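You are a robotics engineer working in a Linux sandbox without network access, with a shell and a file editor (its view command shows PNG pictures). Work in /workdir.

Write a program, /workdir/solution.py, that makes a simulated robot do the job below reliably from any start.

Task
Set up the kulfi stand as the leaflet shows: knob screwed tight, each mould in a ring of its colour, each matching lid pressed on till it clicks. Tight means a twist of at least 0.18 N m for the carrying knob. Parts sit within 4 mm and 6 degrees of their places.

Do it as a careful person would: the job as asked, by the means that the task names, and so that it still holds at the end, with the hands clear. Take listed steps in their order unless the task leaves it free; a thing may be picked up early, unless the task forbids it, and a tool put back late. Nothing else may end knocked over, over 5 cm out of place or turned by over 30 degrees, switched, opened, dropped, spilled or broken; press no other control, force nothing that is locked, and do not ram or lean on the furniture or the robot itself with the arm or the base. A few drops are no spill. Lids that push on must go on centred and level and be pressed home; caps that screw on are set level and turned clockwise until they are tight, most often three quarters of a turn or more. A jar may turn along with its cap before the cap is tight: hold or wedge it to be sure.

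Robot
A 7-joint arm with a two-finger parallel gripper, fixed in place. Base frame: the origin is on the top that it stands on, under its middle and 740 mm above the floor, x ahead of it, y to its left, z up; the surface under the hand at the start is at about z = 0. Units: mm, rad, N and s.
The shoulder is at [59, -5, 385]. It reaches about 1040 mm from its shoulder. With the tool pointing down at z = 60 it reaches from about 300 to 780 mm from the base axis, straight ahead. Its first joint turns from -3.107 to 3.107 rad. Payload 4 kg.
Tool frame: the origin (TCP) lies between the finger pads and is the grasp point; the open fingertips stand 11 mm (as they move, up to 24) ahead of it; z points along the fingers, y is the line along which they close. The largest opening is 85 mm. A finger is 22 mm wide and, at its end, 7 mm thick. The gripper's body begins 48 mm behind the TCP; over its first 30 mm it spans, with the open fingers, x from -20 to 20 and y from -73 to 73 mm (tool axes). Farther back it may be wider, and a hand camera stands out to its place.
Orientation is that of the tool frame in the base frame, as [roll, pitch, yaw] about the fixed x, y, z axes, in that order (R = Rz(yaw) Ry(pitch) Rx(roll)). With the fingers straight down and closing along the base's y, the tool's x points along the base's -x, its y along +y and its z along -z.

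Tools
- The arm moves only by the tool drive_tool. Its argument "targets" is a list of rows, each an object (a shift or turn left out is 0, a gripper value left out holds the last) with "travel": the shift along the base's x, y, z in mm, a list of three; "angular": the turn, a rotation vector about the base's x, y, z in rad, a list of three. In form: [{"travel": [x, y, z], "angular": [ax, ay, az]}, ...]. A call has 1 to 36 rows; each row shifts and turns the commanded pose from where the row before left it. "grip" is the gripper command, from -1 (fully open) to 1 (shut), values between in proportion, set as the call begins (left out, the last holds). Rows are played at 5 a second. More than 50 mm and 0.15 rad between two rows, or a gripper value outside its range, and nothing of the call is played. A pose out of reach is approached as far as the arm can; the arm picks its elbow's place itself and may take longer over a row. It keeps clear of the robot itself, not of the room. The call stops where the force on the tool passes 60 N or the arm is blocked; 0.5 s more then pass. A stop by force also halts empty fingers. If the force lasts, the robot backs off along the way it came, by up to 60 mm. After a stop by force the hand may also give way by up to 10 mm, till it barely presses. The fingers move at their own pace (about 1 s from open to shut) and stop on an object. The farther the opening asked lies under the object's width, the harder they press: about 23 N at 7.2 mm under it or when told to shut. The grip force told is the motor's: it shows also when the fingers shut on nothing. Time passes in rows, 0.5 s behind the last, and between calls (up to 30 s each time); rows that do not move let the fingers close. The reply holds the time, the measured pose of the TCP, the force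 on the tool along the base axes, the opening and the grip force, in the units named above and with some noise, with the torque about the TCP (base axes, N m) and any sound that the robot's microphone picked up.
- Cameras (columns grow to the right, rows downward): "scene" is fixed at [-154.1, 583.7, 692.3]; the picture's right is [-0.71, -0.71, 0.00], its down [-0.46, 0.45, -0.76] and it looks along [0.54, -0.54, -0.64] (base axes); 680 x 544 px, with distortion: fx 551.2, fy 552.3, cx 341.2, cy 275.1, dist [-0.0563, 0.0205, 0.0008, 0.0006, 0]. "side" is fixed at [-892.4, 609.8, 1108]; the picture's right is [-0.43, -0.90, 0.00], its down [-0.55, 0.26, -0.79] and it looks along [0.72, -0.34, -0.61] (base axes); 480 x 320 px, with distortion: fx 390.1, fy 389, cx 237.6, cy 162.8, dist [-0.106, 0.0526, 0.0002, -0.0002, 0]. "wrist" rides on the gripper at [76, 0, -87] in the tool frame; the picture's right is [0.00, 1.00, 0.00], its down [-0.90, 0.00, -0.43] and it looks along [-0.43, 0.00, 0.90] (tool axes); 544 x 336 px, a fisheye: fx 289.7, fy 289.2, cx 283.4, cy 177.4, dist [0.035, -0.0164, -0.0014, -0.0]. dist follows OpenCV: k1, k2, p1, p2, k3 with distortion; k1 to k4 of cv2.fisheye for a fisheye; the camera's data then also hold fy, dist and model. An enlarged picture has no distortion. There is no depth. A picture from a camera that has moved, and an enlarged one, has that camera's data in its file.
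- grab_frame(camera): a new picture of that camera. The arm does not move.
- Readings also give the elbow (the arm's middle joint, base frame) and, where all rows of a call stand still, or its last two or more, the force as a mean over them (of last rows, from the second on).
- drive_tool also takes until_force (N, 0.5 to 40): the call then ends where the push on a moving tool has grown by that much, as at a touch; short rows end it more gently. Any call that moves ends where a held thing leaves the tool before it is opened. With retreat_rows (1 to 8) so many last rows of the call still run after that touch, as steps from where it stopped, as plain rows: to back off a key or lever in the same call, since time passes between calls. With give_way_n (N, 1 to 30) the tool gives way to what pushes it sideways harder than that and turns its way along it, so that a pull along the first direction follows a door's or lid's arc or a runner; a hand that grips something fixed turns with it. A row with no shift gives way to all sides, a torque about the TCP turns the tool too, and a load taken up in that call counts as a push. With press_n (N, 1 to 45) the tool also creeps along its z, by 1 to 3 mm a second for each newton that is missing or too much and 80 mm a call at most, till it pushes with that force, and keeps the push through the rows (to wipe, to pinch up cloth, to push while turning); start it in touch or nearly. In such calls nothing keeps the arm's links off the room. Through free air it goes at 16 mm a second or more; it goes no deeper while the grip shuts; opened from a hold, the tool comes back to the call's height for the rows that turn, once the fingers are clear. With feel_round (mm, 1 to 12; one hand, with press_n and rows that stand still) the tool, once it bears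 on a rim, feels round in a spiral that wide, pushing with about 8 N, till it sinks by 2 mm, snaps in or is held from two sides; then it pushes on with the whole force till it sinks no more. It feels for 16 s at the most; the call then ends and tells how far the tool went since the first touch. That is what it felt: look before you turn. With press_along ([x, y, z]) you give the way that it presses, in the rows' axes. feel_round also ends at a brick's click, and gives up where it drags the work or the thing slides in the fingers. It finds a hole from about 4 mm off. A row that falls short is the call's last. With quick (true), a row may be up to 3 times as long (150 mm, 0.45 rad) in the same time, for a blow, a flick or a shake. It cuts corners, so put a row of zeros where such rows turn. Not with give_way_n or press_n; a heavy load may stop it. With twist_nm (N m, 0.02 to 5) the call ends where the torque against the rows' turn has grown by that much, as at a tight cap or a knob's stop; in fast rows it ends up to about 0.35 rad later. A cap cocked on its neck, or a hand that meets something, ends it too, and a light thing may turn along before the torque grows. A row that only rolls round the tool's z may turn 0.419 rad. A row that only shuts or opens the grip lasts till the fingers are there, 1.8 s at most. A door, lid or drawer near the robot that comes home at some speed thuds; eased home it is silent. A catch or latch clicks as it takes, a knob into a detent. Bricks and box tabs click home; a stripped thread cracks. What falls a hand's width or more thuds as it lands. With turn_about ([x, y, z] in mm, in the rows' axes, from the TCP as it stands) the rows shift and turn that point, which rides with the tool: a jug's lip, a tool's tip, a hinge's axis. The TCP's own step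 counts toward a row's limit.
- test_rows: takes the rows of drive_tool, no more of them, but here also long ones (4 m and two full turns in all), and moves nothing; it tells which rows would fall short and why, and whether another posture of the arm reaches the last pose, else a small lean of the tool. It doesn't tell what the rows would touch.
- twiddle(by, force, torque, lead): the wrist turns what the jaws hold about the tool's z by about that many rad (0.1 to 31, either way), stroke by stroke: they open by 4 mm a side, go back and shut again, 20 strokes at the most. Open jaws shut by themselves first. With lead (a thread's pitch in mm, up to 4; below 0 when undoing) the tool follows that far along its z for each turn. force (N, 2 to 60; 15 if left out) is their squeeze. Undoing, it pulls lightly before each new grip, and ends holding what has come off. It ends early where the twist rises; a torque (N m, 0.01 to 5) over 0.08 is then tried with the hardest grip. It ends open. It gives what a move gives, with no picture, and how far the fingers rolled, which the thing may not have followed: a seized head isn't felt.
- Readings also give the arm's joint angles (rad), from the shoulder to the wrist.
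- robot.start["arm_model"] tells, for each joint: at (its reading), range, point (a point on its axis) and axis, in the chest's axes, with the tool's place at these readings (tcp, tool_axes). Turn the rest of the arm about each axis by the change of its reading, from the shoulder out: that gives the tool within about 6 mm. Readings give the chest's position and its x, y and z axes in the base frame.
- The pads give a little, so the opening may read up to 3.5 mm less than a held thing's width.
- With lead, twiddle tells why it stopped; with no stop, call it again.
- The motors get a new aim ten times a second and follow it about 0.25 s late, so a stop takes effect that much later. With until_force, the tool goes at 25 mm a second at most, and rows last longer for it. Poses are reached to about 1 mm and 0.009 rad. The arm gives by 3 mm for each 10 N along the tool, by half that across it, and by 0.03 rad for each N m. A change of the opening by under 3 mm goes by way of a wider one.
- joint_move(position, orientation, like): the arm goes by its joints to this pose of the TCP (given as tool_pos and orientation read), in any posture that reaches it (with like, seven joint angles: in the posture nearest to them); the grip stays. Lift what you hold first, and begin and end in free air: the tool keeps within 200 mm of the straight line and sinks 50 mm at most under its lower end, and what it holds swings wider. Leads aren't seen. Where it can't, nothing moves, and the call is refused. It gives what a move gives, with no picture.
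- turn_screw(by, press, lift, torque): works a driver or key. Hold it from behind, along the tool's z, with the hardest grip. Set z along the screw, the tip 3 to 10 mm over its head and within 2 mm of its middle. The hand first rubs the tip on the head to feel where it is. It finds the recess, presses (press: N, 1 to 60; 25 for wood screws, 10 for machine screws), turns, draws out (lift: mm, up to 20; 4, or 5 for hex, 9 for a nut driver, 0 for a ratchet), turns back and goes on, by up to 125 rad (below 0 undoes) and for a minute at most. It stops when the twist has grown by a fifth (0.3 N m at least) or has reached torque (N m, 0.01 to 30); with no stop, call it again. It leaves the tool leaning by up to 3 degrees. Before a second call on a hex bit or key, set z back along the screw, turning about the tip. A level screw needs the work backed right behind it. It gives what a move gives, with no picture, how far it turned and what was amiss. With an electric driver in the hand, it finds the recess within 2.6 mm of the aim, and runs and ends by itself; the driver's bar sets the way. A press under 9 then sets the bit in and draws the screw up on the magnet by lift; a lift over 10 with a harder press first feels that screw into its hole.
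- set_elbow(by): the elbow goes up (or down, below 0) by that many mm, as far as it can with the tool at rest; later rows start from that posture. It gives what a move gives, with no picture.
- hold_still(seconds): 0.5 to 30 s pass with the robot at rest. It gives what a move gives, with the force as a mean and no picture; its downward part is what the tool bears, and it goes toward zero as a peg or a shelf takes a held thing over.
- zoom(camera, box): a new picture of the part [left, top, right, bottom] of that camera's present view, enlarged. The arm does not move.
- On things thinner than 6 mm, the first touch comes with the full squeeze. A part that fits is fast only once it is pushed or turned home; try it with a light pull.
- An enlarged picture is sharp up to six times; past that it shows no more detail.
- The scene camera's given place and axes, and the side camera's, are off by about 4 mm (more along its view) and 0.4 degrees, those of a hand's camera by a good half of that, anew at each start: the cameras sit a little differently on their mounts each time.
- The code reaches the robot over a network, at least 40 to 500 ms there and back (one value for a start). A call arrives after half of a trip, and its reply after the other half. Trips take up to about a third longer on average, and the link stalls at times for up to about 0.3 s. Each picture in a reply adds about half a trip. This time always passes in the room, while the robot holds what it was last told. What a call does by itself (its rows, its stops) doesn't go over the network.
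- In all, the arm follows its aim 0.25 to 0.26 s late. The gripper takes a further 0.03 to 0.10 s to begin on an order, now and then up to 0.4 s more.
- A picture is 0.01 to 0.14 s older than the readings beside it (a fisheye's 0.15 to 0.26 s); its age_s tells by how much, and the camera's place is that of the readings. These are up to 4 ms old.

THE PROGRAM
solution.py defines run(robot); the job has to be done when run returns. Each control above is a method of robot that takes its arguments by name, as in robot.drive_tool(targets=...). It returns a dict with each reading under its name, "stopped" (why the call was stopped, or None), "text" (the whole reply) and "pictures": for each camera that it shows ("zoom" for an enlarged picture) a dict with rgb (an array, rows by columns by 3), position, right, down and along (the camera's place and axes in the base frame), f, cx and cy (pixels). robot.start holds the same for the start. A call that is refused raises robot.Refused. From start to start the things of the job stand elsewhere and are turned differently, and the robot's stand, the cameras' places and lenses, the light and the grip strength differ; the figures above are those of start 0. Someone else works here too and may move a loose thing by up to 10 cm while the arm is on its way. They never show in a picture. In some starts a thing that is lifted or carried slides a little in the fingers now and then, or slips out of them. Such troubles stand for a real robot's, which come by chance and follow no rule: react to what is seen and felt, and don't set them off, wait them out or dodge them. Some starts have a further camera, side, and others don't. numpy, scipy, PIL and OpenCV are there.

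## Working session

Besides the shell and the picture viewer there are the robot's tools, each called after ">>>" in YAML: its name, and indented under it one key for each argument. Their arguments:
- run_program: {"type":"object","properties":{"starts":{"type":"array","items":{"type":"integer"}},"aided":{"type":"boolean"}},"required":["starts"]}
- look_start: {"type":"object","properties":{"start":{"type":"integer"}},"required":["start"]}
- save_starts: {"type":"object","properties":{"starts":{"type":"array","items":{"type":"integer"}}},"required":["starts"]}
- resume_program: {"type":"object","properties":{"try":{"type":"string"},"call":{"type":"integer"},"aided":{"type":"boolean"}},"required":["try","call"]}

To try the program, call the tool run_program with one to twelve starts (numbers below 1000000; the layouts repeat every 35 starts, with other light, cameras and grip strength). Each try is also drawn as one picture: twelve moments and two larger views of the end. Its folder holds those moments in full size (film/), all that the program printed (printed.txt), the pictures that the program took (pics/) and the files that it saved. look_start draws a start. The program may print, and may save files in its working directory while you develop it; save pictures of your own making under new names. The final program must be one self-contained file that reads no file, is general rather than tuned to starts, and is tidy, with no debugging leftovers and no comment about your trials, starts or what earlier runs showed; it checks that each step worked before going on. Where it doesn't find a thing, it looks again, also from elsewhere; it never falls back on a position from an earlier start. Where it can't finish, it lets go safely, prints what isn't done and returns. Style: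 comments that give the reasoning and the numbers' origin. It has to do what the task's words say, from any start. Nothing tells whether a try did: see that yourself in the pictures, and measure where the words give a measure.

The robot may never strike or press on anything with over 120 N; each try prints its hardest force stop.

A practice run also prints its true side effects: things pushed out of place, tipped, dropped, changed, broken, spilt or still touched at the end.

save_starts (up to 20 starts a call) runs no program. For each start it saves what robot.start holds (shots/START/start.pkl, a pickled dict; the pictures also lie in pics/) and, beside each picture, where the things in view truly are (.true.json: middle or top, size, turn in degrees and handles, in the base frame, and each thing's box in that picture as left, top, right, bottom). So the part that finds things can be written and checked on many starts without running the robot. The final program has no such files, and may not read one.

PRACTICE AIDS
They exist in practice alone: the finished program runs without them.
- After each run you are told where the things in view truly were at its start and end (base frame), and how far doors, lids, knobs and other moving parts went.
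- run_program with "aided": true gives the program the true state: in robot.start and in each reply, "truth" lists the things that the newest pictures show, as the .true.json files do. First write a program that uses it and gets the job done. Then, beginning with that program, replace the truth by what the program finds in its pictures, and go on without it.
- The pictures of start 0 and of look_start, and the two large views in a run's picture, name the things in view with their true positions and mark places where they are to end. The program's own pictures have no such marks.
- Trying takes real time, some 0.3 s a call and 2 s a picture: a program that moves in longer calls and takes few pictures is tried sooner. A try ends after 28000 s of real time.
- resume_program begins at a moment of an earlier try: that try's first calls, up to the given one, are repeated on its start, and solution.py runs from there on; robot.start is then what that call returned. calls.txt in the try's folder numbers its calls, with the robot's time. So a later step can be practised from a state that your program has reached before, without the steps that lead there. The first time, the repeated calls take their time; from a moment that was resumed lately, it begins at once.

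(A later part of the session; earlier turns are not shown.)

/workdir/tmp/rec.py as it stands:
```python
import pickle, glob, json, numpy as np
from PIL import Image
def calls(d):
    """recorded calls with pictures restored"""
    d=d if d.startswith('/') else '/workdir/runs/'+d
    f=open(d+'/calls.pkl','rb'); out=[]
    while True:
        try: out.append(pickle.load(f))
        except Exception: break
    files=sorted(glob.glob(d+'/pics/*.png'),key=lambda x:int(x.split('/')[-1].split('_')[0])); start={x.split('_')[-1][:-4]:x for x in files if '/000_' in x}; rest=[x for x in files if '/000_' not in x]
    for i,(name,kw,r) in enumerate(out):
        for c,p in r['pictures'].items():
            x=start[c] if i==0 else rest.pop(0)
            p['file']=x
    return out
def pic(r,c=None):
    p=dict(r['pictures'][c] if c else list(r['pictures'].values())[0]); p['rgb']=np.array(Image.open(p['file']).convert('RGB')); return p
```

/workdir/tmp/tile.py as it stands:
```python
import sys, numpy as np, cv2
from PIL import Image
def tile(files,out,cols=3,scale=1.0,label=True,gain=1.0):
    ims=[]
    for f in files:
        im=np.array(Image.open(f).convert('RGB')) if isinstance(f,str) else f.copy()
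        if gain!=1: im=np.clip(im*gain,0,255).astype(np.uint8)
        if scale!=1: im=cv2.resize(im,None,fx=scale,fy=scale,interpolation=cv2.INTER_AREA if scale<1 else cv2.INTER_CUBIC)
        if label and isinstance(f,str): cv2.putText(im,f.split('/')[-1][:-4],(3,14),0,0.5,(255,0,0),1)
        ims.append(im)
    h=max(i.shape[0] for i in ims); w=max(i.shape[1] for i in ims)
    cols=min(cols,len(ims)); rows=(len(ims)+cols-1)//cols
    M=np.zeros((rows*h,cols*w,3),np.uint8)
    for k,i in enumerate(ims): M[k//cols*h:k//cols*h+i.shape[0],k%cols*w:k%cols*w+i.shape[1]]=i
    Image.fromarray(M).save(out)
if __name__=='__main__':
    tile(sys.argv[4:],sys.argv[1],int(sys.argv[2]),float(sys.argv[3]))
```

```bash
cd /workdir; cat tmp/lib.py; cat tmp/mkset.py; cat tmp/b2.py | head -30; ls runs | tail -20
```

```text
import sys,glob,pickle,time; sys.path.insert(0,'/workdir/tmp')
from rec import calls,pic
from tile import tile
def log(*a): pass
for _f in sorted(glob.glob('/workdir/src/p*.py')): exec(compile(open(_f).read(),_f,'exec'))
np.set_printoptions(precision=2,suppress=True,linewidth=190)
NAME={'kulfi stand':STAND,'spacer tube':SPACER,'ring rack':RACK,'carrying knob':KNOB,'kulfi mould':MOULD,'mould lid':LID}
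def views(d,kinds=('wrist',),mount=np.zeros(6)):
    C=calls(d); out=[]; st=C[0][2]
    for i,(n,k,r) in enumerate(C):
        if 'tool_pos' in r: st=r
        if i and r['pictures'] and k.get('camera')=='wrist' and list(r['pictures'])[0] in kinds:
            p=pic(r); v=View(p,mount,(np.array(st['tool_pos']),Rotation.from_euler('xyz',st['orientation']).as_matrix().T,st['opening'])); v.rgb=p['rgb']; v.n=i; v.truth=r.get('truth'); out.append(v)
    return out,C[0][2].get('truth')
def draw(v,things,scale=1,others=()):
    im=cv2.resize(np.clip(v.rgb*(150/np.percentile(v.rgb,70)),0,255).astype(np.uint8),None,fx=scale,fy=scale,interpolation=cv2.INTER_CUBIC)
    for t in things:
        P=t.world(t.edges(v.eye)[0]); 
        for u in v.project(P[v.sees(P,[*things,*others])]): cv2.circle(im,tuple(int(x) for x in np.round(((u+.5)*scale-.5)*16)),12,(0,255,255),-1,cv2.LINE_AA,4)
    return im
import re
def setup(d):
    V,T=views(d,('wrist','zoom'))
    m=re.search(r'calibrate \[(.*?)\] \[(.*?)\] (0\.[789]|1)',open(f'/workdir/runs/{d}/log.txt').read())
    mount=np.r_[np.array(m[1].split(),float)[3:],np.array(m[2].split(),float)/1000]
    import os
    if not os.path.exists(f'/workdir/tmp/mountc_{d}.npy') and d<'031':
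        L=open(f'/workdir/runs/{d}/log.txt').read(); m=re.search(r'^calibrate \[(.*?)\] \[(.*?)\] (0\.[789]|1)',L,re.M); D={v.n:v for v in V}
        W=[D[int(n)] for n in re.findall(r'^#(\d+) zoom',L[:m.start()],re.M)[-3:]]; stand=things(W[-1].truth)[0]; stand.at[2]=0
        x,s=fit(W,lambda v:[stand.moved([v[0],v[1],0],v[2]*UP)],[8,8,.1,3,3,3,.005,.005,.005],(20,10,6,3,1.5,1,.7),remount=True); np.save(f'/workdir/tmp/mountc_{d}.npy',x[3:])
    if d<'031': mount=np.load(f'/workdir/tmp/mountc_{d}.npy')
    m=re.search(r'^leaflet \[(.*?)\] (\S+)',open(f'/workdir/runs/{d}/log.txt').read(),re.M)
    L=Leaflet(Leaflet.KIND,np.array(m[1].split(),float),rot(np.radians(float(m[2]))*UP).T)
    for v in V: v.remount(mount); v.blank(L.corners())
    return {v.n:v for v in V},T
def things(T):
    out=[]
    for t in T:
        if t['name'] not in NAME: continue
        k=NAME[t['name']]; out.append(Thing(k,np.array(t['centre'])-UP*k.height/2,rot(np.radians(t['yaw'])*UP).T))
    return sorted(out,key=lambda t:t.kind is not STAND)
# collects the close looks of searches into tmp/close_RUN.pkl
import sys; sys.path.insert(0,'/workdir/tmp')
from b2 import *
def cases(d):
    L=open(f'/workdir/runs/{d}/log.txt').read().split('\n'); D={c:a for n,c,a in dumps(d)}; C=calls(d)
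    out=[]; n=0; zs=[]; ws=[]; cur=None
    for l in L:
        if m:=re.match(r'#(\d+) (\w+)',l):
            n=int(m[1])
            if m[2]=='zoom': zs.append(n)
            if m[2]=='grab_frame': ws.append(n)
        elif l.startswith('search'):
            part,spot,others,places=D[n]
            T={}
            for k in ws[-3:]:
                for t in C[k][2].get('truth') or []:
                    if NAME.get(t['name']) is part.kind and all(o.kind is not part.kind or norm(o.middle-t['centre'])>9 for o in others): T[tuple(np.round(t['centre']))]=t
            cur=dict(run=d,n=n,wide=ws[-3:],truth=list(T.values()),close=[]); out.append(cur)
        elif l.startswith('   close'):
            cur['close'].append((zs[-3:],np.array(re.search(r'\[(.*?)\]',l)[1].split(),float)))
    return out
if __name__=='__main__':
  for d in sys.argv[1:]:
    cs=cases(d); print(d,len(cs),sum(len(c['close']) for c in cs),sorted({(tuple(int(x) for x in t['centre']),t['tilt']) for c in cs for t in c['truth']}))
import sys,os; sys.path.insert(0,'/workdir/tmp')
from lib import *
def dumps(d):
    out=[]; K={k.name:k for k in (STAND,*PARTS)}
    def dec(x):
        if isinstance(x,tuple) and x and isinstance(x[0],str) and x[0]=='T': return Thing(K[x[1]],x[2],x[3],x[4])
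        return [dec(y) for y in x] if isinstance(x,list) else x
    if not os.path.exists(f'/workdir/runs/{d}/dump.pkl'): return out
    with open(f'/workdir/runs/{d}/dump.pkl','rb') as f:
        while True:
            try: n,c,a=pickle.load(f)
            except EOFError: return out
            out.append((n,c,dec(a)))
030_start3
030_start30
030_start31
030_start33
031_start0
031_start14
031_start19
031_start27
031_start28
031_start5
032_start2
032_start26
032_start5
032_start9
033_start12
033_start19
033_start20
033_start3
033_start31
033_start7
```

```bash
cd /workdir; cat src/p60_job.py
```

```text
# ---------------------------------------------------------------- the job

APPROACH = 18    # how much wider than a part the fingers open to take it
SNUG = 2         # and for how much there must be room on the stand, where the neighbours give a little
HOVER = 125      # the TCP's height for a look at a part: the fingertips clear the moulds
PITCH = 1.25     # the knob sinks 7.5 mm in its six turns
TIGHT = 0.24     # N m: the 0.18 asked for, with room for the reading's noise
HOME = 2         # how high a mould may feel to stand: on its seat's rim it would be 4 mm, less the arm's give
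TURNS = (0, -0.04, 0.04)    # a fit can catch the wrong one of a seat's edges, this far round the stand
TABLE = ((-200, -800), (1050, 800))    # the part of the table that the arm can reach
# Distances and bearings of spots that cover it, each for 300 mm round.
SEARCH_SPOTS = ((330, 0), (330, -1.1), (330, 1.1), (680, -0.3), (680, 0.3), (680, -0.9), (680, 0.9))


def lookout(ahead, spin, tilt=0.0):
    """A pose on an arc that is always free: nearer than the hand starts, higher than the leaflet,
    and ending short of the robot's mast."""
    ahead = np.clip(ahead, -1.7, 1.7)
    return poses_at(SHOULDER * [1, 1, 0] + 390 * level(ahead) + 330 * UP, ahead + spin, tilt)


class Job:
    def __init__(self, robot):
        self.robot, self.arm = robot, Arm(robot)
        self.bench, self.room, self.mount = None, None, np.zeros(6)
        scene = robot.start["pictures"]["scene"]    # the fixed camera is aimed at the middle of the work
        self.aim = bearing(scene["position"] - scene["along"] * scene["position"][2] / scene["along"][2] - SHOULDER)
        self.homes = []         # where the things stood at first,
        self.seen = []          # and they, at each place on the table where they have been seen
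        self.ring_colours = []
        self.held = None        # the part in the hand, in the tool frame,
        self.tries = 0          # how often it was taken to the stand,
        self.regripped = False  # and whether it has had to be set down
        self.lost = []          # parts that may not be where they were last seen,
        self.searches = 0       # how often the first of them was looked for,
        self.refuted = []       # and where it only seemed to be
        self.tight = False
        self.inspections = 3    # how often at most the moulds are still to be inspected
        self.upset = False      # whether the last step went wrong
        self.stand_lost = False

    # ---- moving

    def move(self, goal):
        arm, start = self.arm, self.arm.pose
        if self.bench:
            arm.follow(self.bench.route(start, goal, hand_points(arm.state["opening"], self.held)))
        else:
            # Nothing is known of the table yet, so it goes up and along the free arc.
            ends = np.array([start, goal])
            ahead = bearing(ends[:, :3] - SHOULDER)
            arc = np.linspace(*np.stack([ahead, ends[:, 3] - ahead], 1), 2 + int(np.ptp(ahead) / 0.5))
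            self.rise(300)
            arm.follow([*(lookout(*stop) for stop in arc[1:-1]), goal])
        arm.raise_elbow()

    def unwind(self):
        """Takes the plain posture. With the upper arm upright and the hand in line with the forearm,
        the joints can turn over without swinging the hand far. The robot does this only with an
        empty hand. Returns whether the hand has moved."""
        arm, ahead = self.arm, float(np.clip(bearing(self.arm.tcp - SHOULDER), -0.9, 0.9))
        if self.held or not arm.twisted:
            return False
        self.move(shifted(lookout(ahead, 0, 0.45), 15 * level(ahead) - 30 * UP))
        with suppress(self.robot.Refused):    # the twisted posture serves too, only less well
            arm.state = self.robot.joint_move(position=arm.state["tool_pos"], orientation=arm.state["orientation"],
                                              like=[ahead, 0.2, 0, 2.25, 0, 0.25, 0])
        return True

    def travel(self, goal):
        self.move(goal)
        if self.unwind():
            self.move(goal)

    def rise(self, z):
        """Straight up until the TCP is at least this high."""
        pose = self.arm.pose
        if pose[2] < z - 1:
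            self.arm.follow([raised(pose, z - pose[2])])

    def side(self):
        """On which side of the arm the camera is: 1 or -1."""
        return np.copysign(1, self.arm.pose[3] - bearing(self.arm.tcp - SHOULDER))

    def go_round(self, spot, z):
        """Takes the camera to three sides of a spot in turn, or as near as reach and room allow."""
        ahead, side = bearing(spot - SHOULDER), self.side()
        for spin, higher in ((1.9 * side, 20), (0, -20), (-1.9 * side, 0)):
            over = poses_at(np.linspace([*spot[:2], z + higher], [*spot[:2], 330], 5), ahead + spin)
            poses = np.linspace(over, lookout(ahead, spin), 25).reshape(-1, 6)
            poses = poses[np.argsort(norm(poses - over[0]))]
            gaps = self.bench.clearance(poses, hand_points(self.arm.state["opening"], self.held))
            self.travel(next(iter(poses[(posture(poses)[2] > 0.15) & (gaps > 16)]), poses[-1]))
            yield

    # ---- looking

    def picture(self, things=(), margin=22):
        """A picture of the hand's camera; enlarged to just hold these things, if any are given."""
        arm = self.arm
        if things:
            position, axes = arm.tcp + CAMERA @ arm.axes, CAMERA_AXES @ arm.axes
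            lens = View(dict(self.robot.start["pictures"]["wrist"], position=position,
                             right=axes[0], down=axes[1], along=axes[2]))
            pixels = lens.project(np.concatenate([t.world(t.edges(position)[0]) for t in things]))
            low = np.clip(pixels.min(0) - margin, 0, lens.size - 60)
            box = np.r_[low, np.clip(pixels.max(0) + margin, low + 60, lens.size)].astype(int).tolist()
            picture = self.robot.zoom(camera="wrist", box=box)["pictures"]["zoom"]
        else:
            picture = self.robot.grab_frame(camera="wrist")["pictures"]["wrist"]
        view = View(picture, self.mount, (arm.tcp, arm.axes, arm.state["opening"]))
        if self.bench:
            view.blank(self.bench.leaflet.corners())    # its drawings look like parts
        return view

    def sweep(self):
        """Pictures along the free arc, there and back with the camera on either side of the hand,
        where its wide angle spans the table."""
        side, views = self.side(), []
        there = side * np.linspace(0.8, -0.8, 5)
        for offsets, spin in ((there, side), ((there[1:] + there[:-1])[::-1] / 2, -side)):
            for offset in offsets:
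                self.travel(lookout(self.aim + offset, spin * np.pi / 2))
                views.append(self.picture())
        return views

    def survey(self):
        """Finds the leaflet, the stand, the parts and the walls."""
        self.bench = None
        self.unwind()
        views = self.sweep()
        self.room = Plan(views, (-400, -1000), (1200, 1000), 4)
        leaflet = find_leaflet(self.room)
        for view in views:
            view.remount(self.mount)
            view.blank(leaflet.corners())
        stands = self.room.candidates(STAND)
        if not stands:
            raise Trouble("the stand was not found")
        bench = self.bench = Bench(leaflet, stands[0][1])
        self.locate_stand(views, lost=True)
        log('leaflet', leaflet.at, np.degrees(leaflet.turn), 'stand', self.bench.stand.at)  # dev
        views = views + self.calibrate()
        for view in views:
            view.remount(self.mount)
        found = find_parts(Plan(views, *TABLE, 2), PARTS, bench.built)
        # The kit lies together; what looks like a part away from the rest is likely someone else's.
        middle = np.median([thing.at for thing in [bench.stand, *found]], 0)
        ranked = sorted(found, key=lambda thing: norm(thing.at - middle) / 400 - found[thing])
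        for kind in PARTS:
            for colour in kind.colours:
                parts = [thing for thing in ranked if thing.kind is kind and thing.colour == colour]
                parts += [Thing(kind, middle, colour=colour) for _ in range(kind.count)]
                for part in parts[:kind.count // len(kind.colours)]:
                    # One that fewer than three pictures bear out is looked for from closer by.
                    (bench.loose if found.get(part, 0) > 1.05 else self.lost).append(part)
        self.homes = [thing.at for thing in bench.things()]
        self.note(*bench.things())
        log('found', len(found), len(self.bench.loose), [(int(np.degrees(bearing(n))), int(d), min(h, 9999)) for n, d, h in self.bench.walls]); report(self)  # dev

    def note(self, *things):
        """Where a thing has been seen there is table, so the walls are beyond it."""
        self.seen += map(replace, things)
        self.bench.walls = find_walls(self.room, self.bench.leaflet, self.seen)

    def calibrate(self):
        """The camera sits a few mm off on its mount. Seen from three sides the stand must come out
        at one spot, which gives the error. Returns wide pictures from those three poses."""
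        for _ in range(3):
            wide, close, spots = [], [], []
            for _ in self.go_round(self.bench.stand.at, 170):
                wide.append(self.picture())
                self.locate_stand(wide[-1:])
                close.append(self.picture([self.bench.stand]))
                spots.append(self.bench.stand.at)
            stand = replace(self.bench.stand, at=np.mean(spots, 0))

            def attempt(turn):
                def build(v):
                    return [stand.moved([v[0], v[1], 0], (turn + v[2]) * UP)]
                values, share = fit(close, build, [8, 8, 0.1, *MOUNT_ERROR], (20, 10, 6, 3, 1.5, 1, 0.7), remount=True)
                log('   calibrate?', values[:6], values[6:] * 1000, share)  # dev
                return share, values[3:], build(values)

            share, mount, built = best_of(map(attempt, TURNS))
            log('calibrate', np.r_[0, 0, 0, mount[:3]], mount[3:] * 1000, share, truth(self, built[0]))  # dev
            if share > 0.75:    # less, and it was moved between the pictures
                self.mount, self.bench.built = mount, built
                return wide
        raise Trouble("the camera could not be calibrated")

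    def load(self):
        """What the hand holds, in the base frame, as a list."""
        return [carried(self.held, self.arm.tcp, self.arm.axes)] if self.held else []

    def fit_stand(self, views, shift=np.zeros(3), turns=TURNS, reaches=(6, 3, 1.5, 1), play=0):
        """Fits the stand with all that is on it, from each of these turns; with `play`, it is turned
        by about that against the rest. Returns the share of edges matched and the things."""
        built = self.bench.built

        def attempt(turn):
            def build(v):
                return [t.moved(shift + [v[0], v[1], 0], (turn + v[2] + play * (1 + v[3]) * (t.kind is STAND)) * UP,
                                built[0].at) for t in built]
            values, share = fit(views, build, [8, 8, 0.1, 1.5], reaches, self.bench.loose + self.load())
            return share, build(values)
        return best_of(map(attempt, turns))

    def locate_stand(self, views, lost=False):
        """Finds the stand where it was, or else wherever someone has put it."""
        share, built = self.fit_stand(views)
        if lost or share < 0.45:
            at = self.bench.stand.at
            spots = [at] + [t.at for _, t in Plan(views, at[:2] - 240, at[:2] + 240, 2).candidates(STAND)[:2]]
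            views = sorted(views, key=lambda view: norm(view.eye - at))[:3]
            spots = [self.fit_stand(views, spot - at, [0], (6, 3))[1][0].at for spot in spots]
            share, built = best_of(self.fit_stand(views, spot - at, np.arange(-15, 15) * SIXTH / 30, (2, 1))
                                   for spot in spots)
        log('   stand', built[0].at, '%.1f %.2f' % (np.degrees(built[0].turn), share), 'truth', truth(self, built[0]))  # dev
        self.stand_lost = share < 0.38
        if self.stand_lost:
            raise Trouble("the stand is not to be seen")
        self.bench.built = built

    def check_stand(self, views):
        """Brings the stand up to date, if any of these pictures shows it from near by."""
        stand = self.bench.stand
        views = [view for view in views if view.sees(stand.world(STAND.face[0][:, 0])).mean() > 0.7
                 and norm((view.hand[0] - stand.at)[:2]) < 220]
        if views:
            self.locate_stand(views)

    def notice(self, part):
        """Looks round under the hand and brings the standing parts there up to date.
        Returns whether this part is among them."""
        view, bench = self.picture(), self.bench
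        middle = self.arm.tcp[:2]
        self.check_stand([view])
        standing = [thing for thing in bench.loose if thing.standing]
        found = find_parts(Plan([view], middle - 200, middle + 200, 1.5), {thing.kind for thing in standing},
                           [thing for thing in bench.things() if thing not in standing])
        pairs = [(norm(new.at - old.at), new, old) for new in found for old in standing
                 if new.kind is old.kind and new.colour == old.colour]
        seen = []
        for distance, new, old in sorted(pairs, key=lambda pair: pair[0]):
            # Someone may have moved it by 100 mm, but to believe that takes a clear sight of it.
            clear = found[new] > 0.55 and view.sees(new.world(new.edges(view.eye)[0])).mean() > 0.8
            if distance < (130 if clear else 6) and new not in seen and old not in seen:
                log('   seen', new, new.at, 'shift %.1f' % distance, 'err', truth(self, new))  # dev
                old.at, old.axes = new.at, new.axes
                seen += [new, old]
                if distance > 20:
                    self.note(old)
        if part not in seen:
            # Glare or the hand's shadow can take a part's colour; where it was, its edges will do.
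            new, share = fit_standing([view], part, (4, 2.5, 1.5, 1.2), bench.things(part))
            log('   by edges', new.at - part.at, share)  # dev
            if share < 0.5 or norm(new.at - part.at) > 8:
                return False
            part.at, part.axes = new.at, new.axes
        return True

    def lose(self, part):
        (self.bench.loose if part in self.bench.loose else self.bench.built).remove(part)
        self.lost.append(part)

    def search(self, part):
        """Looks for a lost part round where it was, each further time at another spot of the table,
        and tries the best guesses from close by."""
        spots = [SHOULDER * [1, 1, 0] + far * level(self.aim + offset) for far, offset in SEARCH_SPOTS]
        spots = [part.at, *sorted(spots, key=lambda spot: norm(spot - part.at))]
        spot = spots[self.searches % len(spots)]
< truncated lines 274-477 >
...np.inf:
                        options.append((merit, pose, carried(held, raised(pose[:3], -high), tool_axes(pose))))
            if options:
                break
        else:
            raise Trouble(f"there is no room to set the {held} down")
        options = sorted(options, key=lambda option: -option[0])[:14 if lean else 4]
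        merit, pose, part = max(options, key=lambda option: option[0] + max(self.best_grip(option[2])[0], -199))
        log('set down', held, lean, high, part.at, merit, pose)  # dev
        bench.failed.append(pose)
        self.travel(raised(pose, 20))
        body_height = (arm.tcp + BODY @ arm.axes)[:, 2].min()
        arm.shift(-min(45, body_height - 3) * UP, until_force=3)
        self.check_hold()
        bench.failed.pop()
        self.lost.append(self.let_go(APPROACH))    # it may tip or roll
        self.regripped = True
        self.rise(HOVER + 20)

    # ---- putting in

    def sight(self):
        """Brings the held part over its place and measures both. Returns the pose that seats it, and the goal."""
        arm, bench, kind = self.arm, self.bench, self.held.kind
        for _ in range(4):
            merit, pose, goal = self.best_place(self.held, arm.pose[3])
            log('place', goal, goal and goal.at, 'merit %.1f' % merit, pose)  # dev
            if merit == -np.inf:
                return None, None
            bench.failed.append(pose)
            # Clear of the post and the moulds; a lid is held aside, over the knob, to show the rim.
            over = 146 * UP - 25 * level(pose[3]) if kind is LID else 104 * UP
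            self.travel(shifted(pose, over - kind.seat * UP))
            self.check_hold()
            view = self.picture(self.load() + bench.built)
            self.measure_held(view)
            share, built = self.fit_stand([view])
            log('   stand', built[0].at, '%.1f %.2f' % (np.degrees(built[0].turn), share), 'truth', truth(self, built[0]))  # dev
            if share < 0.45:
                self.locate_stand([self.picture()])
            else:
                bench.built = built
            for k, mould in enumerate(bench.built):
                if kind is LID and mould.kind is MOULD and norm((mould.at - goal.at)[:2]) < 10:
                    bench.built[k] = self.measure_fitted([view], mould, 0.1) or mould
            now = min(self.places(self.held), key=lambda place: norm(place.at - goal.at))
            poses = placings(self.held, now, [pose[3]])
            near = norm((poses[0] - pose) * [1, 1, 0, 50, 100, 0]) < 15
            if near and bench.best(poses, kind.width + SNUG, 0)[0] > -np.inf:
                return poses[0], now
            bench.failed.pop()
        raise Trouble("the stand does not stay put")

    def insert(self, pose, kind):
        """Lowers the held part into its place by touch. Returns whether it clicked."""
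        arm = self.arm
        above = raised(pose, kind.entry + 3 - kind.seat)
        arm.follow([raised(pose, arm.tcp[2] - pose[2]), above], until_force=6)
        arm.settle(above, self.held.at)
        arm.sounds = ""

        def proud():
            return arm.tcp[2] - pose[2]

        def lower():
            touch = arm.shift(-(proud() + 6) * UP, until_force=4)
            self.check_hold()
            return touch

        touched = lower()
        if kind is MOULD:
            # Slid along the seat's rim, its foot would stick; so it is lifted and tried a little aside.
            for aside in 2 * level(SIXTH * np.array([0, 3, 1, 4, 2, 5])):
                if proud() > HOME:
                    log('   peck at %.1f' % proud())  # dev
                    arm.shift(5 * UP)
                    arm.settle(shifted(pose, proud() * UP + aside), self.held.at, within=0.8)
                    touched = lower()
        elif proud() > 3 and "snap" not in arm.sounds:    # it bears on a rim
            log('   feel at %.1f' % proud())  # dev
            arm.drive(np.zeros((3, 6)), press_n=10, feel_round=4, press_along=[0, 0, -1])
        if kind is LID and touched and proud() < 5 and "snap" not in arm.sounds:
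            arm.shift(-8 * UP, until_force=15)    # at about 17 N it would slide in the fingers
        self.check_hold()
        log('   inserted %.1f' % (self.load()[0].at[2] - kind.seat), arm.sounds)  # dev
        clicked = kind is LID and "snap" in arm.sounds
        if not clicked and not (touched and -3 < proud() < (HOME if kind is MOULD else 3)):
            self.inspections = max(self.inspections, kind is LID)    # it may have upset the mould
            raise Trouble(f"the {self.held} did not go home")
        return clicked

    def put_in(self):
        """Puts the held part on the stand. False if that cannot be done with this grip."""
        arm, bench, kind = self.arm, self.bench, self.held.kind
        pose, goal = self.sight()
        if goal is None:
            return False
        clicked = self.insert(pose, kind)
        bench.failed.pop()
        self.regripped = False
        if kind is KNOB:
            bench.built.append(goal)
            self.screw_down(free=4.5)
        else:
            self.let_go()
            self.accept(goal, [], clicked)
        return True

    def look_at_stand(self):
        """A close picture of the stand from above, where the hand has just let go."""
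        bench = self.bench
        self.rise(max(thing.at[2] + thing.kind.height for thing in bench.built[:1] + bench.built[-1:]) + 75)
        views = [self.picture(bench.built)]
        self.locate_stand(views)
        return views

    def accept(self, part, views, clicked):
        """Takes a part to be in its place, if the pictures agree; with none given, it takes one."""
        bench = self.bench
        bench.built.append(part)
        try:
            views = views or self.look_at_stand()
            found = self.measure_fitted(views, bench.built[-1], 2.5)
            log('   done', part, 'clicked', clicked, 'truth', truth(self, found or part, True))  # dev
            if not found and not clicked:
                raise Trouble(f"the {part} is not to be seen in its place")
            if part.kind is LID and not clicked:
                self.press(bench.built[-1])
        except Trouble:
            self.lose(bench.built[-1])
            raise

    def press(self, lid):
        """Presses a lid that has not clicked with the shut fingers."""
        arm = self.arm
        arm.grip(0)
        merit, pose = self.bench.best(pokes(lid.world(UP * (LID.height + 12)), TILTS[:9]), 0, arm.pose[3])
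        if merit == -np.inf:
            raise Trouble(f"there is no room to press the {lid}")
        self.travel(pose)
        arm.settle(pose, within=1)
        arm.sounds = ""
        arm.shift(-24 * UP, until_force=25)
        log('   pressed', arm.tcp[2] - pose[2] + 12, arm.sounds)  # dev
        if "snap" not in arm.sounds and abs(arm.tcp[2] - pose[2] + 12) > 1.5:
            raise Trouble(f"the {lid} does not click")
        self.rise(pose[2] + 50)

    def screw_down(self, free):
        """Turns the knob on its thread clockwise, stroke by stroke, until it is tight.
        After the turns that are sure to be `free` it goes slowly, so that the stop comes in time."""
        arm, bench, turned = self.arm, self.bench, 0.0
        knob = bench.built[-1]
        ahead = bearing(knob.at - SHOULDER)
        while not self.tight:
            if turned > 9 * 2 * np.pi:    # the thread takes about six turns
                self.lose(bench.built[-1])
                raise Trouble("the knob does not get tight")
            if not self.held:
                pose = poses_at(grips(knob)[0, :3], ahead + 1.8)
                if norm(pose[:3] - arm.tcp) > 10:
                    arm.grip(KNOB.width + APPROACH)
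                    self.travel(raised(pose, 50))
                    arm.follow([pose], until_force=6)
                else:
                    arm.follow([poses_at(pose[:3], arm.pose[3])])
                    arm.roll(pose[3] - arm.pose[3])
                    arm.raise_elbow()
                arm.settle(pose, within=1)
                self.shut_on(knob)
            try:
                pace, start = 0.3 if turned < free * 2 * np.pi else 0.1, arm.pose
                rows = [[0, 0, -PITCH * pace / (2 * np.pi), 0, 0, -pace]] * min(int((start[3] - ahead + 1.8) / pace), 36)
                axis = self.load()[0].world(UP * KNOB.grip_z) - arm.tcp
                if rows and arm.drive(rows, twist_nm=0.12, turn_about=axis.tolist()):
                    self.check_hold()
                    self.tight = self.tighten()
                turned += max(start[3] - arm.pose[3], 0.5)
                log('   turned %.2f' % (turned / 2 / np.pi), truth(self, knob, True))  # dev
            finally:
                part = self.let_go()
            knob = replace(knob, at=np.r_[part.world(UP * KNOB.grip_z)[:2], part.at[2]])
        bench.built[-1] = replace(bench.built[-1], at=raised(bench.stand.at, RACK.seat + RACK.height))

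    def inspect_frame(self):
        """The rack has some degrees of play on the post until the knob is tight. The moulds' seats
        can glare from one side, so their turn against the rack is measured from three."""
        bench = self.bench
        views = self.look_at_stand()
        views += [self.picture(bench.built) for _ in self.go_round(bench.stand.at, 200)]
        self.locate_stand(views, lost=True)    # the twist on the knob may have turned it
        fits = [self.fit_stand(views, turns=[0], reaches=(1.5, 1, 0.7), play=play)
                for play in np.linspace(-0.05, 0.05, 6)]
        log('   play', *('%.1f %.1f %.3f |' % (np.degrees(b[0].turn), np.degrees(b[2].turn), s) for s, b in fits), truth(self, bench.stand, True), truth(self, bench.built[2], True))  # dev
        bench.built = best_of(fits)[1]
        if not self.measure_fitted(views, bench.built[-1], 2.5):
            self.tight = False
            raise Trouble("the knob does not sit on the rack")
        self.ring_colours = ring_colours(views, bench.built[-2], bench.things(bench.built[-2]))

    def inspect_moulds(self):
        """One picture does not show whether a mould's foot is on its seat's rim; three do.
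        Such a mould is to be put in anew."""
        bench = self.bench
        views = [self.picture(bench.built) for _ in self.go_round(bench.stand.at, 215)]
        self.locate_stand(views)
        self.inspections -= 1
        lids = [thing for thing in bench.built if thing.kind is LID]
        for mould in [t for t in bench.built if t.kind is MOULD and all(norm((t.at - lid.at)[:2]) > 20 for lid in lids)]:
            found = self.measure_fitted(views, mould, 2.5)
            if not found:
                self.lose(mould)
            elif found.at[2] > MOULD.seat + HOME or norm(found.axes[2, :2]) > 0.06:    # seated, it leans 0.03
                print(f"the {mould} stands askew; putting it in anew")
                bench.built.remove(mould)
                bench.loose.append(found)
        if MOULD not in self.to_do():
            self.inspections = 0

    def tighten(self):
        """Turns on in small steps until the wrist feels the torque asked for."""
        arm, felt = self.arm, []
        for step in range(14):
            felt.append(arm.state["wrist_torque"][2])
            if step and min(felt[-2:]) > TIGHT:
                log('   tight', felt)  # dev
                return True
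            # A light press helps the table to hold the loose stand.
            arm.drive([[0, 0, -0.4 * (arm.state["force"][2] < 5), 0, 0, -0.04]])
        log('   not tight', felt)  # dev
        return False

    # ---- the whole

    def recover(self):
        """After trouble: frees the hand, lifts it by touch and, if need be, finds the stand again."""
        arm = self.arm
        if not self.held and arm.asked == 0:
            arm.grip(arm.state["opening"] + 8)
        arm.shift(np.clip(180 - arm.tcp[2], 1, 100) * UP, until_force=10)
        if self.slipped():
            print(f"the {self.held} was dropped")
            self.lost += self.load()
            self.held = None
        self.unwind()
        if self.seen and self.stand_lost:
            self.locate_stand([self.picture() for _ in self.go_round(self.bench.stand.at, 230)])
        self.upset = False

    def to_do(self):
        """The kinds of part not yet on the stand, one entry for each part, in the leaflet's order."""
        built = [thing.kind for thing in self.bench.built] if self.bench else []
        return [kind for kind in PARTS for _ in range(kind.count - built.count(kind))]

    def step(self):
        if self.upset:
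            self.recover()
        elif not self.seen:
            self.survey()
        elif self.held:
            self.tries += 1
            if self.tries > 3 or not self.put_in():
                self.tries = 0
                self.set_down()
        elif self.lost:
            self.search(self.lost[0])
        elif KNOB not in self.to_do() and not self.tight:
            self.screw_down(free=0)
        elif self.tight and not self.ring_colours:
            self.inspect_frame()
        elif self.to_do()[0] is LID and self.inspections:
            self.inspect_moulds()
        else:
            # A part that has fallen comes first, else the nearest that can be gripped well.
            parts = sorted((thing for thing in self.bench.loose if thing.kind is self.to_do()[0]),
                           key=lambda thing: (thing.standing, norm(thing.at - self.bench.stand.at)))
            merits = {}
            for part in parts:
                merits[part] = self.best_grip(part)[0] + 200 * (not part.standing)
                if merits[part] > 8:
                    break
            self.pick(max(merits, key=merits.get))

    def leave(self):
        """Puts down what is still held and takes the hand away."""
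        if self.held and not self.slipped():
            try:
                self.set_down()
            except Trouble:
                self.arm.shift(-self.arm.tcp[2] * UP, until_force=3)
                self.let_go()
        self.rise(280)


def run(robot):
    robot = Spy(robot)  # dev
    job = Job(robot)
    robot.job = job  # dev
    left, idle = len(job.to_do()), 0
    # Even a part that has to be searched out and turned over twice takes only a dozen steps.
    while job.to_do() and idle < 80:
        try:
            job.step()
        except (Trouble, robot.Refused) as trouble:
            print(f"{trouble}; looking again")
            log('TROUBLE', trouble)  # dev
            job.upset = True
        left, idle = min(left, len(job.to_do())), 0 if len(job.to_do()) < left else idle + 1
    try:
        job.leave()
    except (Trouble, robot.Refused) as trouble:
        print(f"the hand could not be taken away: {trouble}")
    undone = [kind.name for kind in job.to_do()] + ["tightening the knob"] * (not job.tight)
    print("not done: " + ", ".join(undone) if undone else "the stand is set up")
```

```bash
cd /workdir; sed -n 268,480p src/p60_job.py
```

```text
    def search(self, part):
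        """Looks for a lost part round where it was, each further time at another spot of the table,
        and tries the best guesses from close by."""
        spots = [SHOULDER * [1, 1, 0] + far * level(self.aim + offset) for far, offset in SEARCH_SPOTS]
        spots = [part.at, *sorted(spots, key=lambda spot: norm(spot - part.at))]
        spot = spots[self.searches % len(spots)]
        if spot is spots[0]:
            self.refuted = []
        self.searches += 1
        self.rise(HOVER)
        self.arm.grip(OPEN)
        views = [self.picture() for _ in self.go_round(spot, 240)]
        self.check_stand(views)
        others = self.bench.things()
        dump('search', part, spot, others, self.places(part))  # dev
        guesses = [goal for goal in self.places(part) if fit_free(views, goal, (3, 1.5), others)[1] > 0.6]
        guesses += find_strayed(Plan(views, spot[:2] - 330, spot[:2] + 330, 2), part, others)
        log('search', part, spot)  # dev
        for _ in range(3):
            guesses = [g for g in guesses if all(norm((g.middle - wrong)[:2]) > 20 for wrong in self.refuted)]
            if not guesses:
                break
            middle = guesses[0].middle
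            views = [self.picture(guesses[:1], margin=50) for _ in self.go_round(middle, 160 + middle[2] / 2)]
            near = [guess for guess in lies(guesses[0]) + guesses[::-1] if norm((guess.middle - middle)[:2]) < 20]
            ways = {(*guess.axes[2].round(1), round(guess.lowest)): guess for guess in near}    # the best of each
            found, share = best_guess(views, list(ways.values()), others)
            log('   close', middle, found and (found.middle, found.axes[2], '%.2f' % share, truth(self, found, True)))  # dev
            if share > 0.62:    # a false guess among the stand's many edges gets up to 0.55
                self.lost.remove(part)
                self.searches = 0
                return self.regain(found, views)
            self.refuted.append(middle)
        raise Trouble(f"the {part} is not near {spot[:2].round()}")

    def regain(self, part, views):
        """Takes up a part that has been found again, in its place or loose."""
        kind = part.kind
        for goal in self.places(part):
            # A lid that has slid over its mould's rim stands up to 7 mm proud until it clicks.
            if norm((part.at - goal.at) / [3, 3, 7 if kind is LID else 3]) < 1 and part.axes[2, 2] > 0.997 \
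                    and (kind is not RACK or abs(wrap(part.turn - goal.turn, SIXTH)) < 0.07):
                return self.accept(goal, views, clicked=False)
        if abs(part.lowest) < 4:
            part = part.moved(-part.lowest * UP)    # it rests on the table
        if part.standing:
            part = Thing(kind, part.middle * [1, 1, 0], rot(part.turn * UP).T, part.colour)
            part = fit_standing(views, part, (2, 1), self.bench.things())[0]
        self.bench.loose.append(part)
        self.note(part)

    def measure_held(self, view):
        """Finds how the part sits in the fingers. A poor fit is believed only after a new grip."""
        arm, (thing,) = self.arm, self.load()
        found, share = fit_held(view, thing)
        log('   held', found, 'moved', (found.at - thing.at) @ arm.axes.T, 'axis', found.axes[2] @ arm.axes.T - self.held.axes[2], '%.2f' % share, 'err', truth(self, found))  # dev
        # A lid has so few edges that those of the stand behind it can make up 0.7 of them.
        if share < (0.45 if self.regripped else 0.8 if thing.kind is LID else 0.58):
            raise Trouble(f"the {thing} is not to be made out in the hand")
        self.held = replace(found, at=(found.at - arm.tcp) @ arm.axes.T, axes=found.axes @ arm.axes.T)

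    def measure_fitted(self, views, part, rise):
        """Fits a part on the stand, free to lean and to stand proud by about `rise`. None if it is not there."""
        def build(v):
            return [part.moved(v[:3], [v[3], v[4], 0])]
        play = 0.04 if part.kind is MOULD else 0.015    # a mould can rock in its ring
        others = [thing for thing in self.bench.things(part) if thing.kind is not RACK]
        values, share = fit(views, build, [0.8, 0.8, rise, play, play], (3, 2, 1.5, 1, 0.7), others + self.load())
        log('   fitted', part, values[:3], values[3:], '%.2f' % share, 'err', truth(self, build(values)[0]))  # dev
        # A bare mould's rim can pass for 0.55 of a lid's edges.
        return build(values)[0] if share > (0.62 if part.kind is LID else 0.4) and norm(values[:3] / [4, 4, 6]) < 1 else None

    # ---- picking up

    def places(self, part):
        """Where the part may go on the stand."""
        stand, kind, built = self.bench.stand, part.kind, self.bench.built
        if kind is MOULD:
            # Seat and ring each leave it about 2 mm, and the rack may be turned a little against the stand.
            spots = np.mean([t.world(RINGS) for t in built if t.kind in (STAND, RACK)], 0)
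            spots = [spot for spot, colour in zip(spots, self.ring_colours) if colour == part.colour]
        elif kind is LID:
            spots = [t.world(UP * MOULD.height) for t in built if t.kind is MOULD and t.colour == part.colour]
        else:
            spots = [stand.at]
        return [Thing(kind, raised(spot, kind.seat - spot[2]), stand.axes, part.colour) for spot in spots
                if not any(t.kind is kind and norm((t.at - spot)[:2]) < 20 for t in built)]

    def best_place(self, held, heading):
        """The merit, the pose and the goal of the best way to put a held part on the stand."""
        options = [(-np.inf, None, None)]
        for goal in self.places(held):
            poses = placings(held, goal)
            # The knob is turned about its own axis, which must be about the tool's.
            if abs(poses[0, 4]) < (0.15 if held.kind is KNOB else 0.75):
                options.append((*self.bench.best(poses, held.kind.width + SNUG, heading), goal))
        return best_of(options)

    def best_grip(self, part):
        """The merit and the pose of the best grip on a loose part. One that does not also serve for
        putting it on the stand comes second, for the part has to be set down and gripped anew;
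        one from which it cannot even be stood upright comes last."""
        best, banks = (-np.inf, None), [0] if part.kind in (RACK, LID) else BANKS    # those two are too flat
        for slant in sorted(product(TILTS, banks), key=lambda slant: slant_cost(*slant)):
            if best[0] > 22 - slant_cost(*slant):
                break
            merit, pose = self.bench.best(grips(part, *slant), part.kind.width + APPROACH, self.arm.pose[3], part)
            if merit > best[0] and part.distance(pose[:3] + BODY @ tool_axes(pose)).min() > 3:
                held = in_hand(part, pose[:3], tool_axes(pose))
                needed = upright_tilt(held.axes[2])
                merit += np.clip(self.best_place(held, pose[3])[0] - 18, -22, 0) - 70 * max(abs(needed - 0.1) - 0.75, 0)
                best = best_of([best, (merit, pose)])
        return best

    def pick(self, part):
        """Looks at the part from just above, where it must still be, and then takes it.
        One that does not stand has only just been searched out."""
        arm, bench, kind = self.arm, self.bench, part.kind
        arm.grip(kind.width + APPROACH)
        for _ in range(4):
            merit, pose = self.best_grip(part)
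            log('pick', part, part.at, 'merit %.1f' % merit, pose)  # dev
            if merit == -np.inf:
                return self.nudge(part)
            bench.failed.append(pose)    # until it has worked
            self.travel(raised(pose, max(HOVER - pose[2], 55)))
            before = part.at
            if part.standing and not self.notice(part):
                self.lose(part)
                raise Trouble(f"the {part} is not where it was")
            pose[:3] += part.at - before
            if norm(part.at - before) < 10 and bench.best(pose[None], arm.asked, 0, part)[0] > -np.inf:
                break
            bench.failed.pop()
        else:
            raise Trouble(f"the {part} does not stay put")
        if not part.standing:
            self.lose(part)    # should the grip fail, it may have rolled
        above = raised(pose, max(2 * part.middle[2] - part.lowest + 8 + fingertip(arm.asked) - pose[2], 15))
        arm.follow([above], until_force=6)
        arm.settle(above, within=1.2)
        if arm.shift(pose[:3] - arm.tcp, until_force=6):
            raise Trouble(f"the fingers touched something beside the {part}")
        self.shut_on(part)
        (bench.loose if part.standing else self.lost).remove(part)
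        bench.failed.pop()
        self.tries = 0
        on_stand = norm((part.middle - bench.stand.at)[:2]) < STAND.radius + 25
        self.rise(arm.tcp[2] + max(100 * on_stand - part.lowest, 18))
        if robot_distance(np.r_[part.middle[:2], PLATE[0][2]]) < kind.radius + 10:
            arm.follow([bench.way_out(arm.pose, hand_points(kind.width, self.held))])

    def nudge(self, part):
        """Pushes a part that there is no room to grip into the open; then it has to be found again."""
        arm, poses = self.arm, self.bench.push(part, self.arm.pose[3])
        log('nudge', part, part.middle, poses)  # dev
        try:
            if not poses:
                raise Trouble(f"there is no room to grip the {part}")
            self.bench.failed.append(poses[0])
            arm.grip(0)
            self.travel(raised(poses[0], 40))
            arm.follow(poses, until_force=6)
        finally:
            self.lose(part)

    def shut_on(self, part):
        self.arm.grip(0)
        if abs(self.arm.state["opening"] + 1 - part.kind.width) > 4:    # the pads give by up to 3.5 mm
            raise Trouble(f"the {part} is not between the fingers")
        self.held = in_hand(part, self.arm.tcp, self.arm.axes)

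    def slipped(self):
        return self.held and self.arm.state["opening"] < self.held.kind.width / 2

    def check_hold(self):
        if self.slipped():
            raise Trouble(f"the {self.held} slipped out of the fingers")

    def let_go(self, wider=None):
        (part,), self.held = self.load(), None
        self.arm.grip(part.kind.width + (wider or part.kind.release))
        return part

    def open_spots(self, radius):
        """Spots between the stand and where the parts were: the most open first, at a handy reach."""
        bench = self.bench
        spots = np.linspace(bench.stand.at, self.homes, 12)[3:].reshape(-1, 3)
        spots = np.concatenate([spots, (spots + np.roll(spots, 1, 0)) / 2])
        room = np.min([bench.room_distance(spots + 20 * UP) - 30, robot_distance(spots + 60 * UP) - 30,
                       *(t.distance(spots + 5 * UP) for t in bench.things())], 0) - radius
        comfort = np.minimum(room, 70) - 0.3 * np.maximum(np.abs(norm((spots - SHOULDER)[:, :2]) - 480) - 90, 0)
        order = np.argsort(0.03 * norm(spots - self.arm.tcp) - comfort)
        return spots[order[room[order] > 12][:40:4]]

    def set_down(self):
        """Sets the held part down on the table, to be gripped anew, as nearly upright as the hand can
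        turn it. Of the ways to do so it takes that with the best next grip."""
        arm, bench, held, kind = self.arm, self.bench, self.held, self.held.kind
        # A lid's middle is over its rim at a lean of 1.2 rad; let go well short of that, it falls upright.
        leans = {RACK: [0], LID: [0, 0.5, 0.8, 1, kind.lying, np.pi]}.get(kind, [0, kind.lying, np.pi])
        options = []
        # It is aimed a little high, in case the hand comes down on the table first.
        for lean, high in product(np.copysign(leans, upright_tilt(held.axes[2])), (6, 14, 24)):
            low = held.leaning(lean, 0, np.zeros(3))
            for spot in self.open_spots(max(kind.radius, kind.height * (lean != 0))):
                poses = placings(held, Thing(kind, raised(spot, low.at[2] - low.lowest + high)), lean=lean)
                for group in np.array_split(poses, 5 if lean else 1):
                    merit, pose = bench.best(group, kind.width + APPROACH, arm.pose[3])
                    if merit > -np.inf:
                        options.append((merit, pose, carried(held, raised(pose[:3], -high), tool_axes(pose))))
            if options:
                break
```

```bash
cd /workdir; (ulimit -v 3000000; OMP_NUM_THREADS=1 timeout 280 /usr/bin/env python3 tmp/b9.py 033_start31 2>&1 | tail -20 | cut -c1-250); ls runs/033_start31/pics | wc -l
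```

```text
start31 34 green mould (898, -116, 40) 0 | first ok [0] ['1.73'] | tops [1, -1, 0] 0 1.73 3s
start31 60 white spacer (649, -84, 18) 0 | first ok [0] ['1.22'] | tops [1, -1, 0] 0 1.22 [-223, 79, 1] 131 1.06 4s
start31 264 yellow mould (559, -198, 17) 85 | first ok [0] ['1.42'] | tops [-1, -1, -1] 84 1.42 [-37, 181, 26] 46 0.88 3s
start31 287 yellow mould (590, -231, 40) 0 | first ok [0] ['1.67'] | tops [1, 0, 0] 0 1.67 [-77, 212, 15] 128 0.86 3s
start31 346 green mould (494, -43, 80) 43 | first ok [0] ['1.12'] | tops [0, -2, -1] 39 1.12 [210, -110, -40] 0 0.79 3s
start31 366 green mould (494, -43, 80) 43 | first ok [3] ['0.89'] | tops [61, -2, -43] 127 1.06 [27, -16, -1] 41 0.91 3s
862
```

```bash
cd /workdir; for d in 033_start20 033_start3 033_start12 033_start7 031_start5; do (ulimit -v 3400000; OMP_NUM_THREADS=1 timeout 110 python3 tmp/b9.py $d 2>&1 | tail -12 | cut -c1-200); done
```

```text
start20 71 rack (385, 120, 15) 0 | first ok [0] ['0.00'] | tops [0, 0, 0] 0 0.00 [108, -206, 0] 0 0.00 1s
start20 277 yellow mould (498, -132, 69) 43 | first ok [0] ['1.44'] | tops [1, -1, -2] 49 1.44 4s
start20 297 yellow mould (498, -132, 69) 43 | first ok [1] ['1.43'] | tops [2, 2, -14] 128 1.44 [24, -18, -32] 38 1.12 4s
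start3 64 rack (345, 121, 15) 0 | first ok [0] ['0.00'] | tops [-2, 1, 0] 0 0.00 [-16, -237, 0] 0 0.00 1s
start3 194 green mould (370, -278, 17) 85 | first ok [0] ['1.52'] | tops [-2, -1, -1] 84 1.52 [-74, 187, 44] 131 0.82 5s
start3 218 green mould (464, -150, 17) 85 | first ok [0] ['1.45'] | tops [-2, 1, -1] 84 1.45 [-152, 69, 62] 138 0.89 5s
start3 245 green mould (338, -307, 40) 0 | first ok [0] ['1.74'] | tops [0, 0, 0] 0 1.74 [-42, 196, 39] 135 1.10 5s
start3 270 green mould (340, -301, 40) 0 | first ok [0] ['1.75'] | tops [-2, 1, 0] 0 1.75 [-58, 215, 15] 129 1.08 5s
start3 310 yellow mould (500, -29, 17) 85 | first ok [0] ['1.56'] | tops [-1, 2, -1] 84 1.56 [-129, -60, 38] 135 0.75 4s
start3 336 yellow mould (520, -21, 40) 0 | first ok [0] ['1.67'] | tops [-2, 1, 0] 0 1.67 [-228, -89, 39] 141 1.05 4s
start12 191 green mould (430, 314, 88) 17 | first ok [0] ['1.46'] | tops [9, 5, -3] 0 1.46 [1, -43, -15] 126 0.79 4s
start12 249 yellow mould (691, 370, 17) 85 | first ok [0] ['1.52'] | tops [0, 1, -1] 84 1.52 [-198, -117, 44] 149 0.92 4s
start12 275 yellow mould (538, 128, 40) 0 | first ok [0] ['1.68'] | tops [-1, 1, 0] 0 1.68 [-65, 129, -9] 52 1.02 4s
start12 300 yellow mould (534, 141, 40) 0 | first ok [0] ['1.67'] | tops [-1, 0, 0] 0 1.67 [-61, 116, -9] 52 0.94 4s
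start12 352 green mould (437, 316, 87) 11 | first ok [0] ['1.54'] | tops [5, 6, -2] 0 1.54 4s
start12 367 green mould (437, 316, 87) 11 | first ok [0] ['1.48'] | tops [4, 6, -2] 0 1.48 4s
start7 49 white spacer (432, -85, 25) 0 | first ok [] [] | tops [-62, -17, -12] 90 1.05 [-18, -61, -6] 180 1.04 4s
start7 96 black knob (264, -154, 14) 84 | first ok [0] ['1.33'] | tops [0, -1, 0] 84 1.33 [122, 113, 29] 133 0.98 3s
start7 121 black knob (343, 37, 14) 84 | first ok [0] ['1.55'] | tops [0, 1, 0] 84 1.55 [112, -63, 23] 139 0.94 3s
start7 146 black knob (368, 144, 29) 0 | first ok [0] ['1.70'] | tops [0, 0, 0] 0 1.70 [124, -216, 14] 132 1.16 3s
start7 182 black knob (447, -25, 36) 178 | first ok [4] ['1.14'] | tops [-1, 6, -8] 0 1.16 [29, -88, 31] 139 0.82 4s
start5 47 white spacer (571, 75, 18) 0 | first ok [0] ['1.22'] | tops [0, 0, 0] 0 1.22 [-212, -8, 1] 131 1.08 4s
start5 374 yellow lid (509, -157, 7) 0 | first ok [0] ['1.44'] | tops [1, 2, 0] 0 1.44 3s
start5 396 yellow lid (360, -95, 7) 180 | first ok [1] ['1.27'] | tops [4, -3, 0] 0 1.28 [-12, 129, 18] 87 0.75 4s
start5 964 yellow lid (520, -219, 7) 180 | first ok [2] ['1.36'] | tops [4, -4, 0] 0 1.40 3s
start5 991 yellow lid (491, -240, 7) 180 | first ok [2] ['1.35'] | tops [-2, 0, 0] 0 1.37 3s
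start5 1015 yellow lid (393, -230, 7) 180 | first ok [1] ['1.34'] | tops [-1, -1, 0] 0 1.39 3s
start5 1040 yellow lid (359, -259, 7) 180 | first ok [2] ['1.42'] | tops [1, -3, 0] 0 1.45 3s
```

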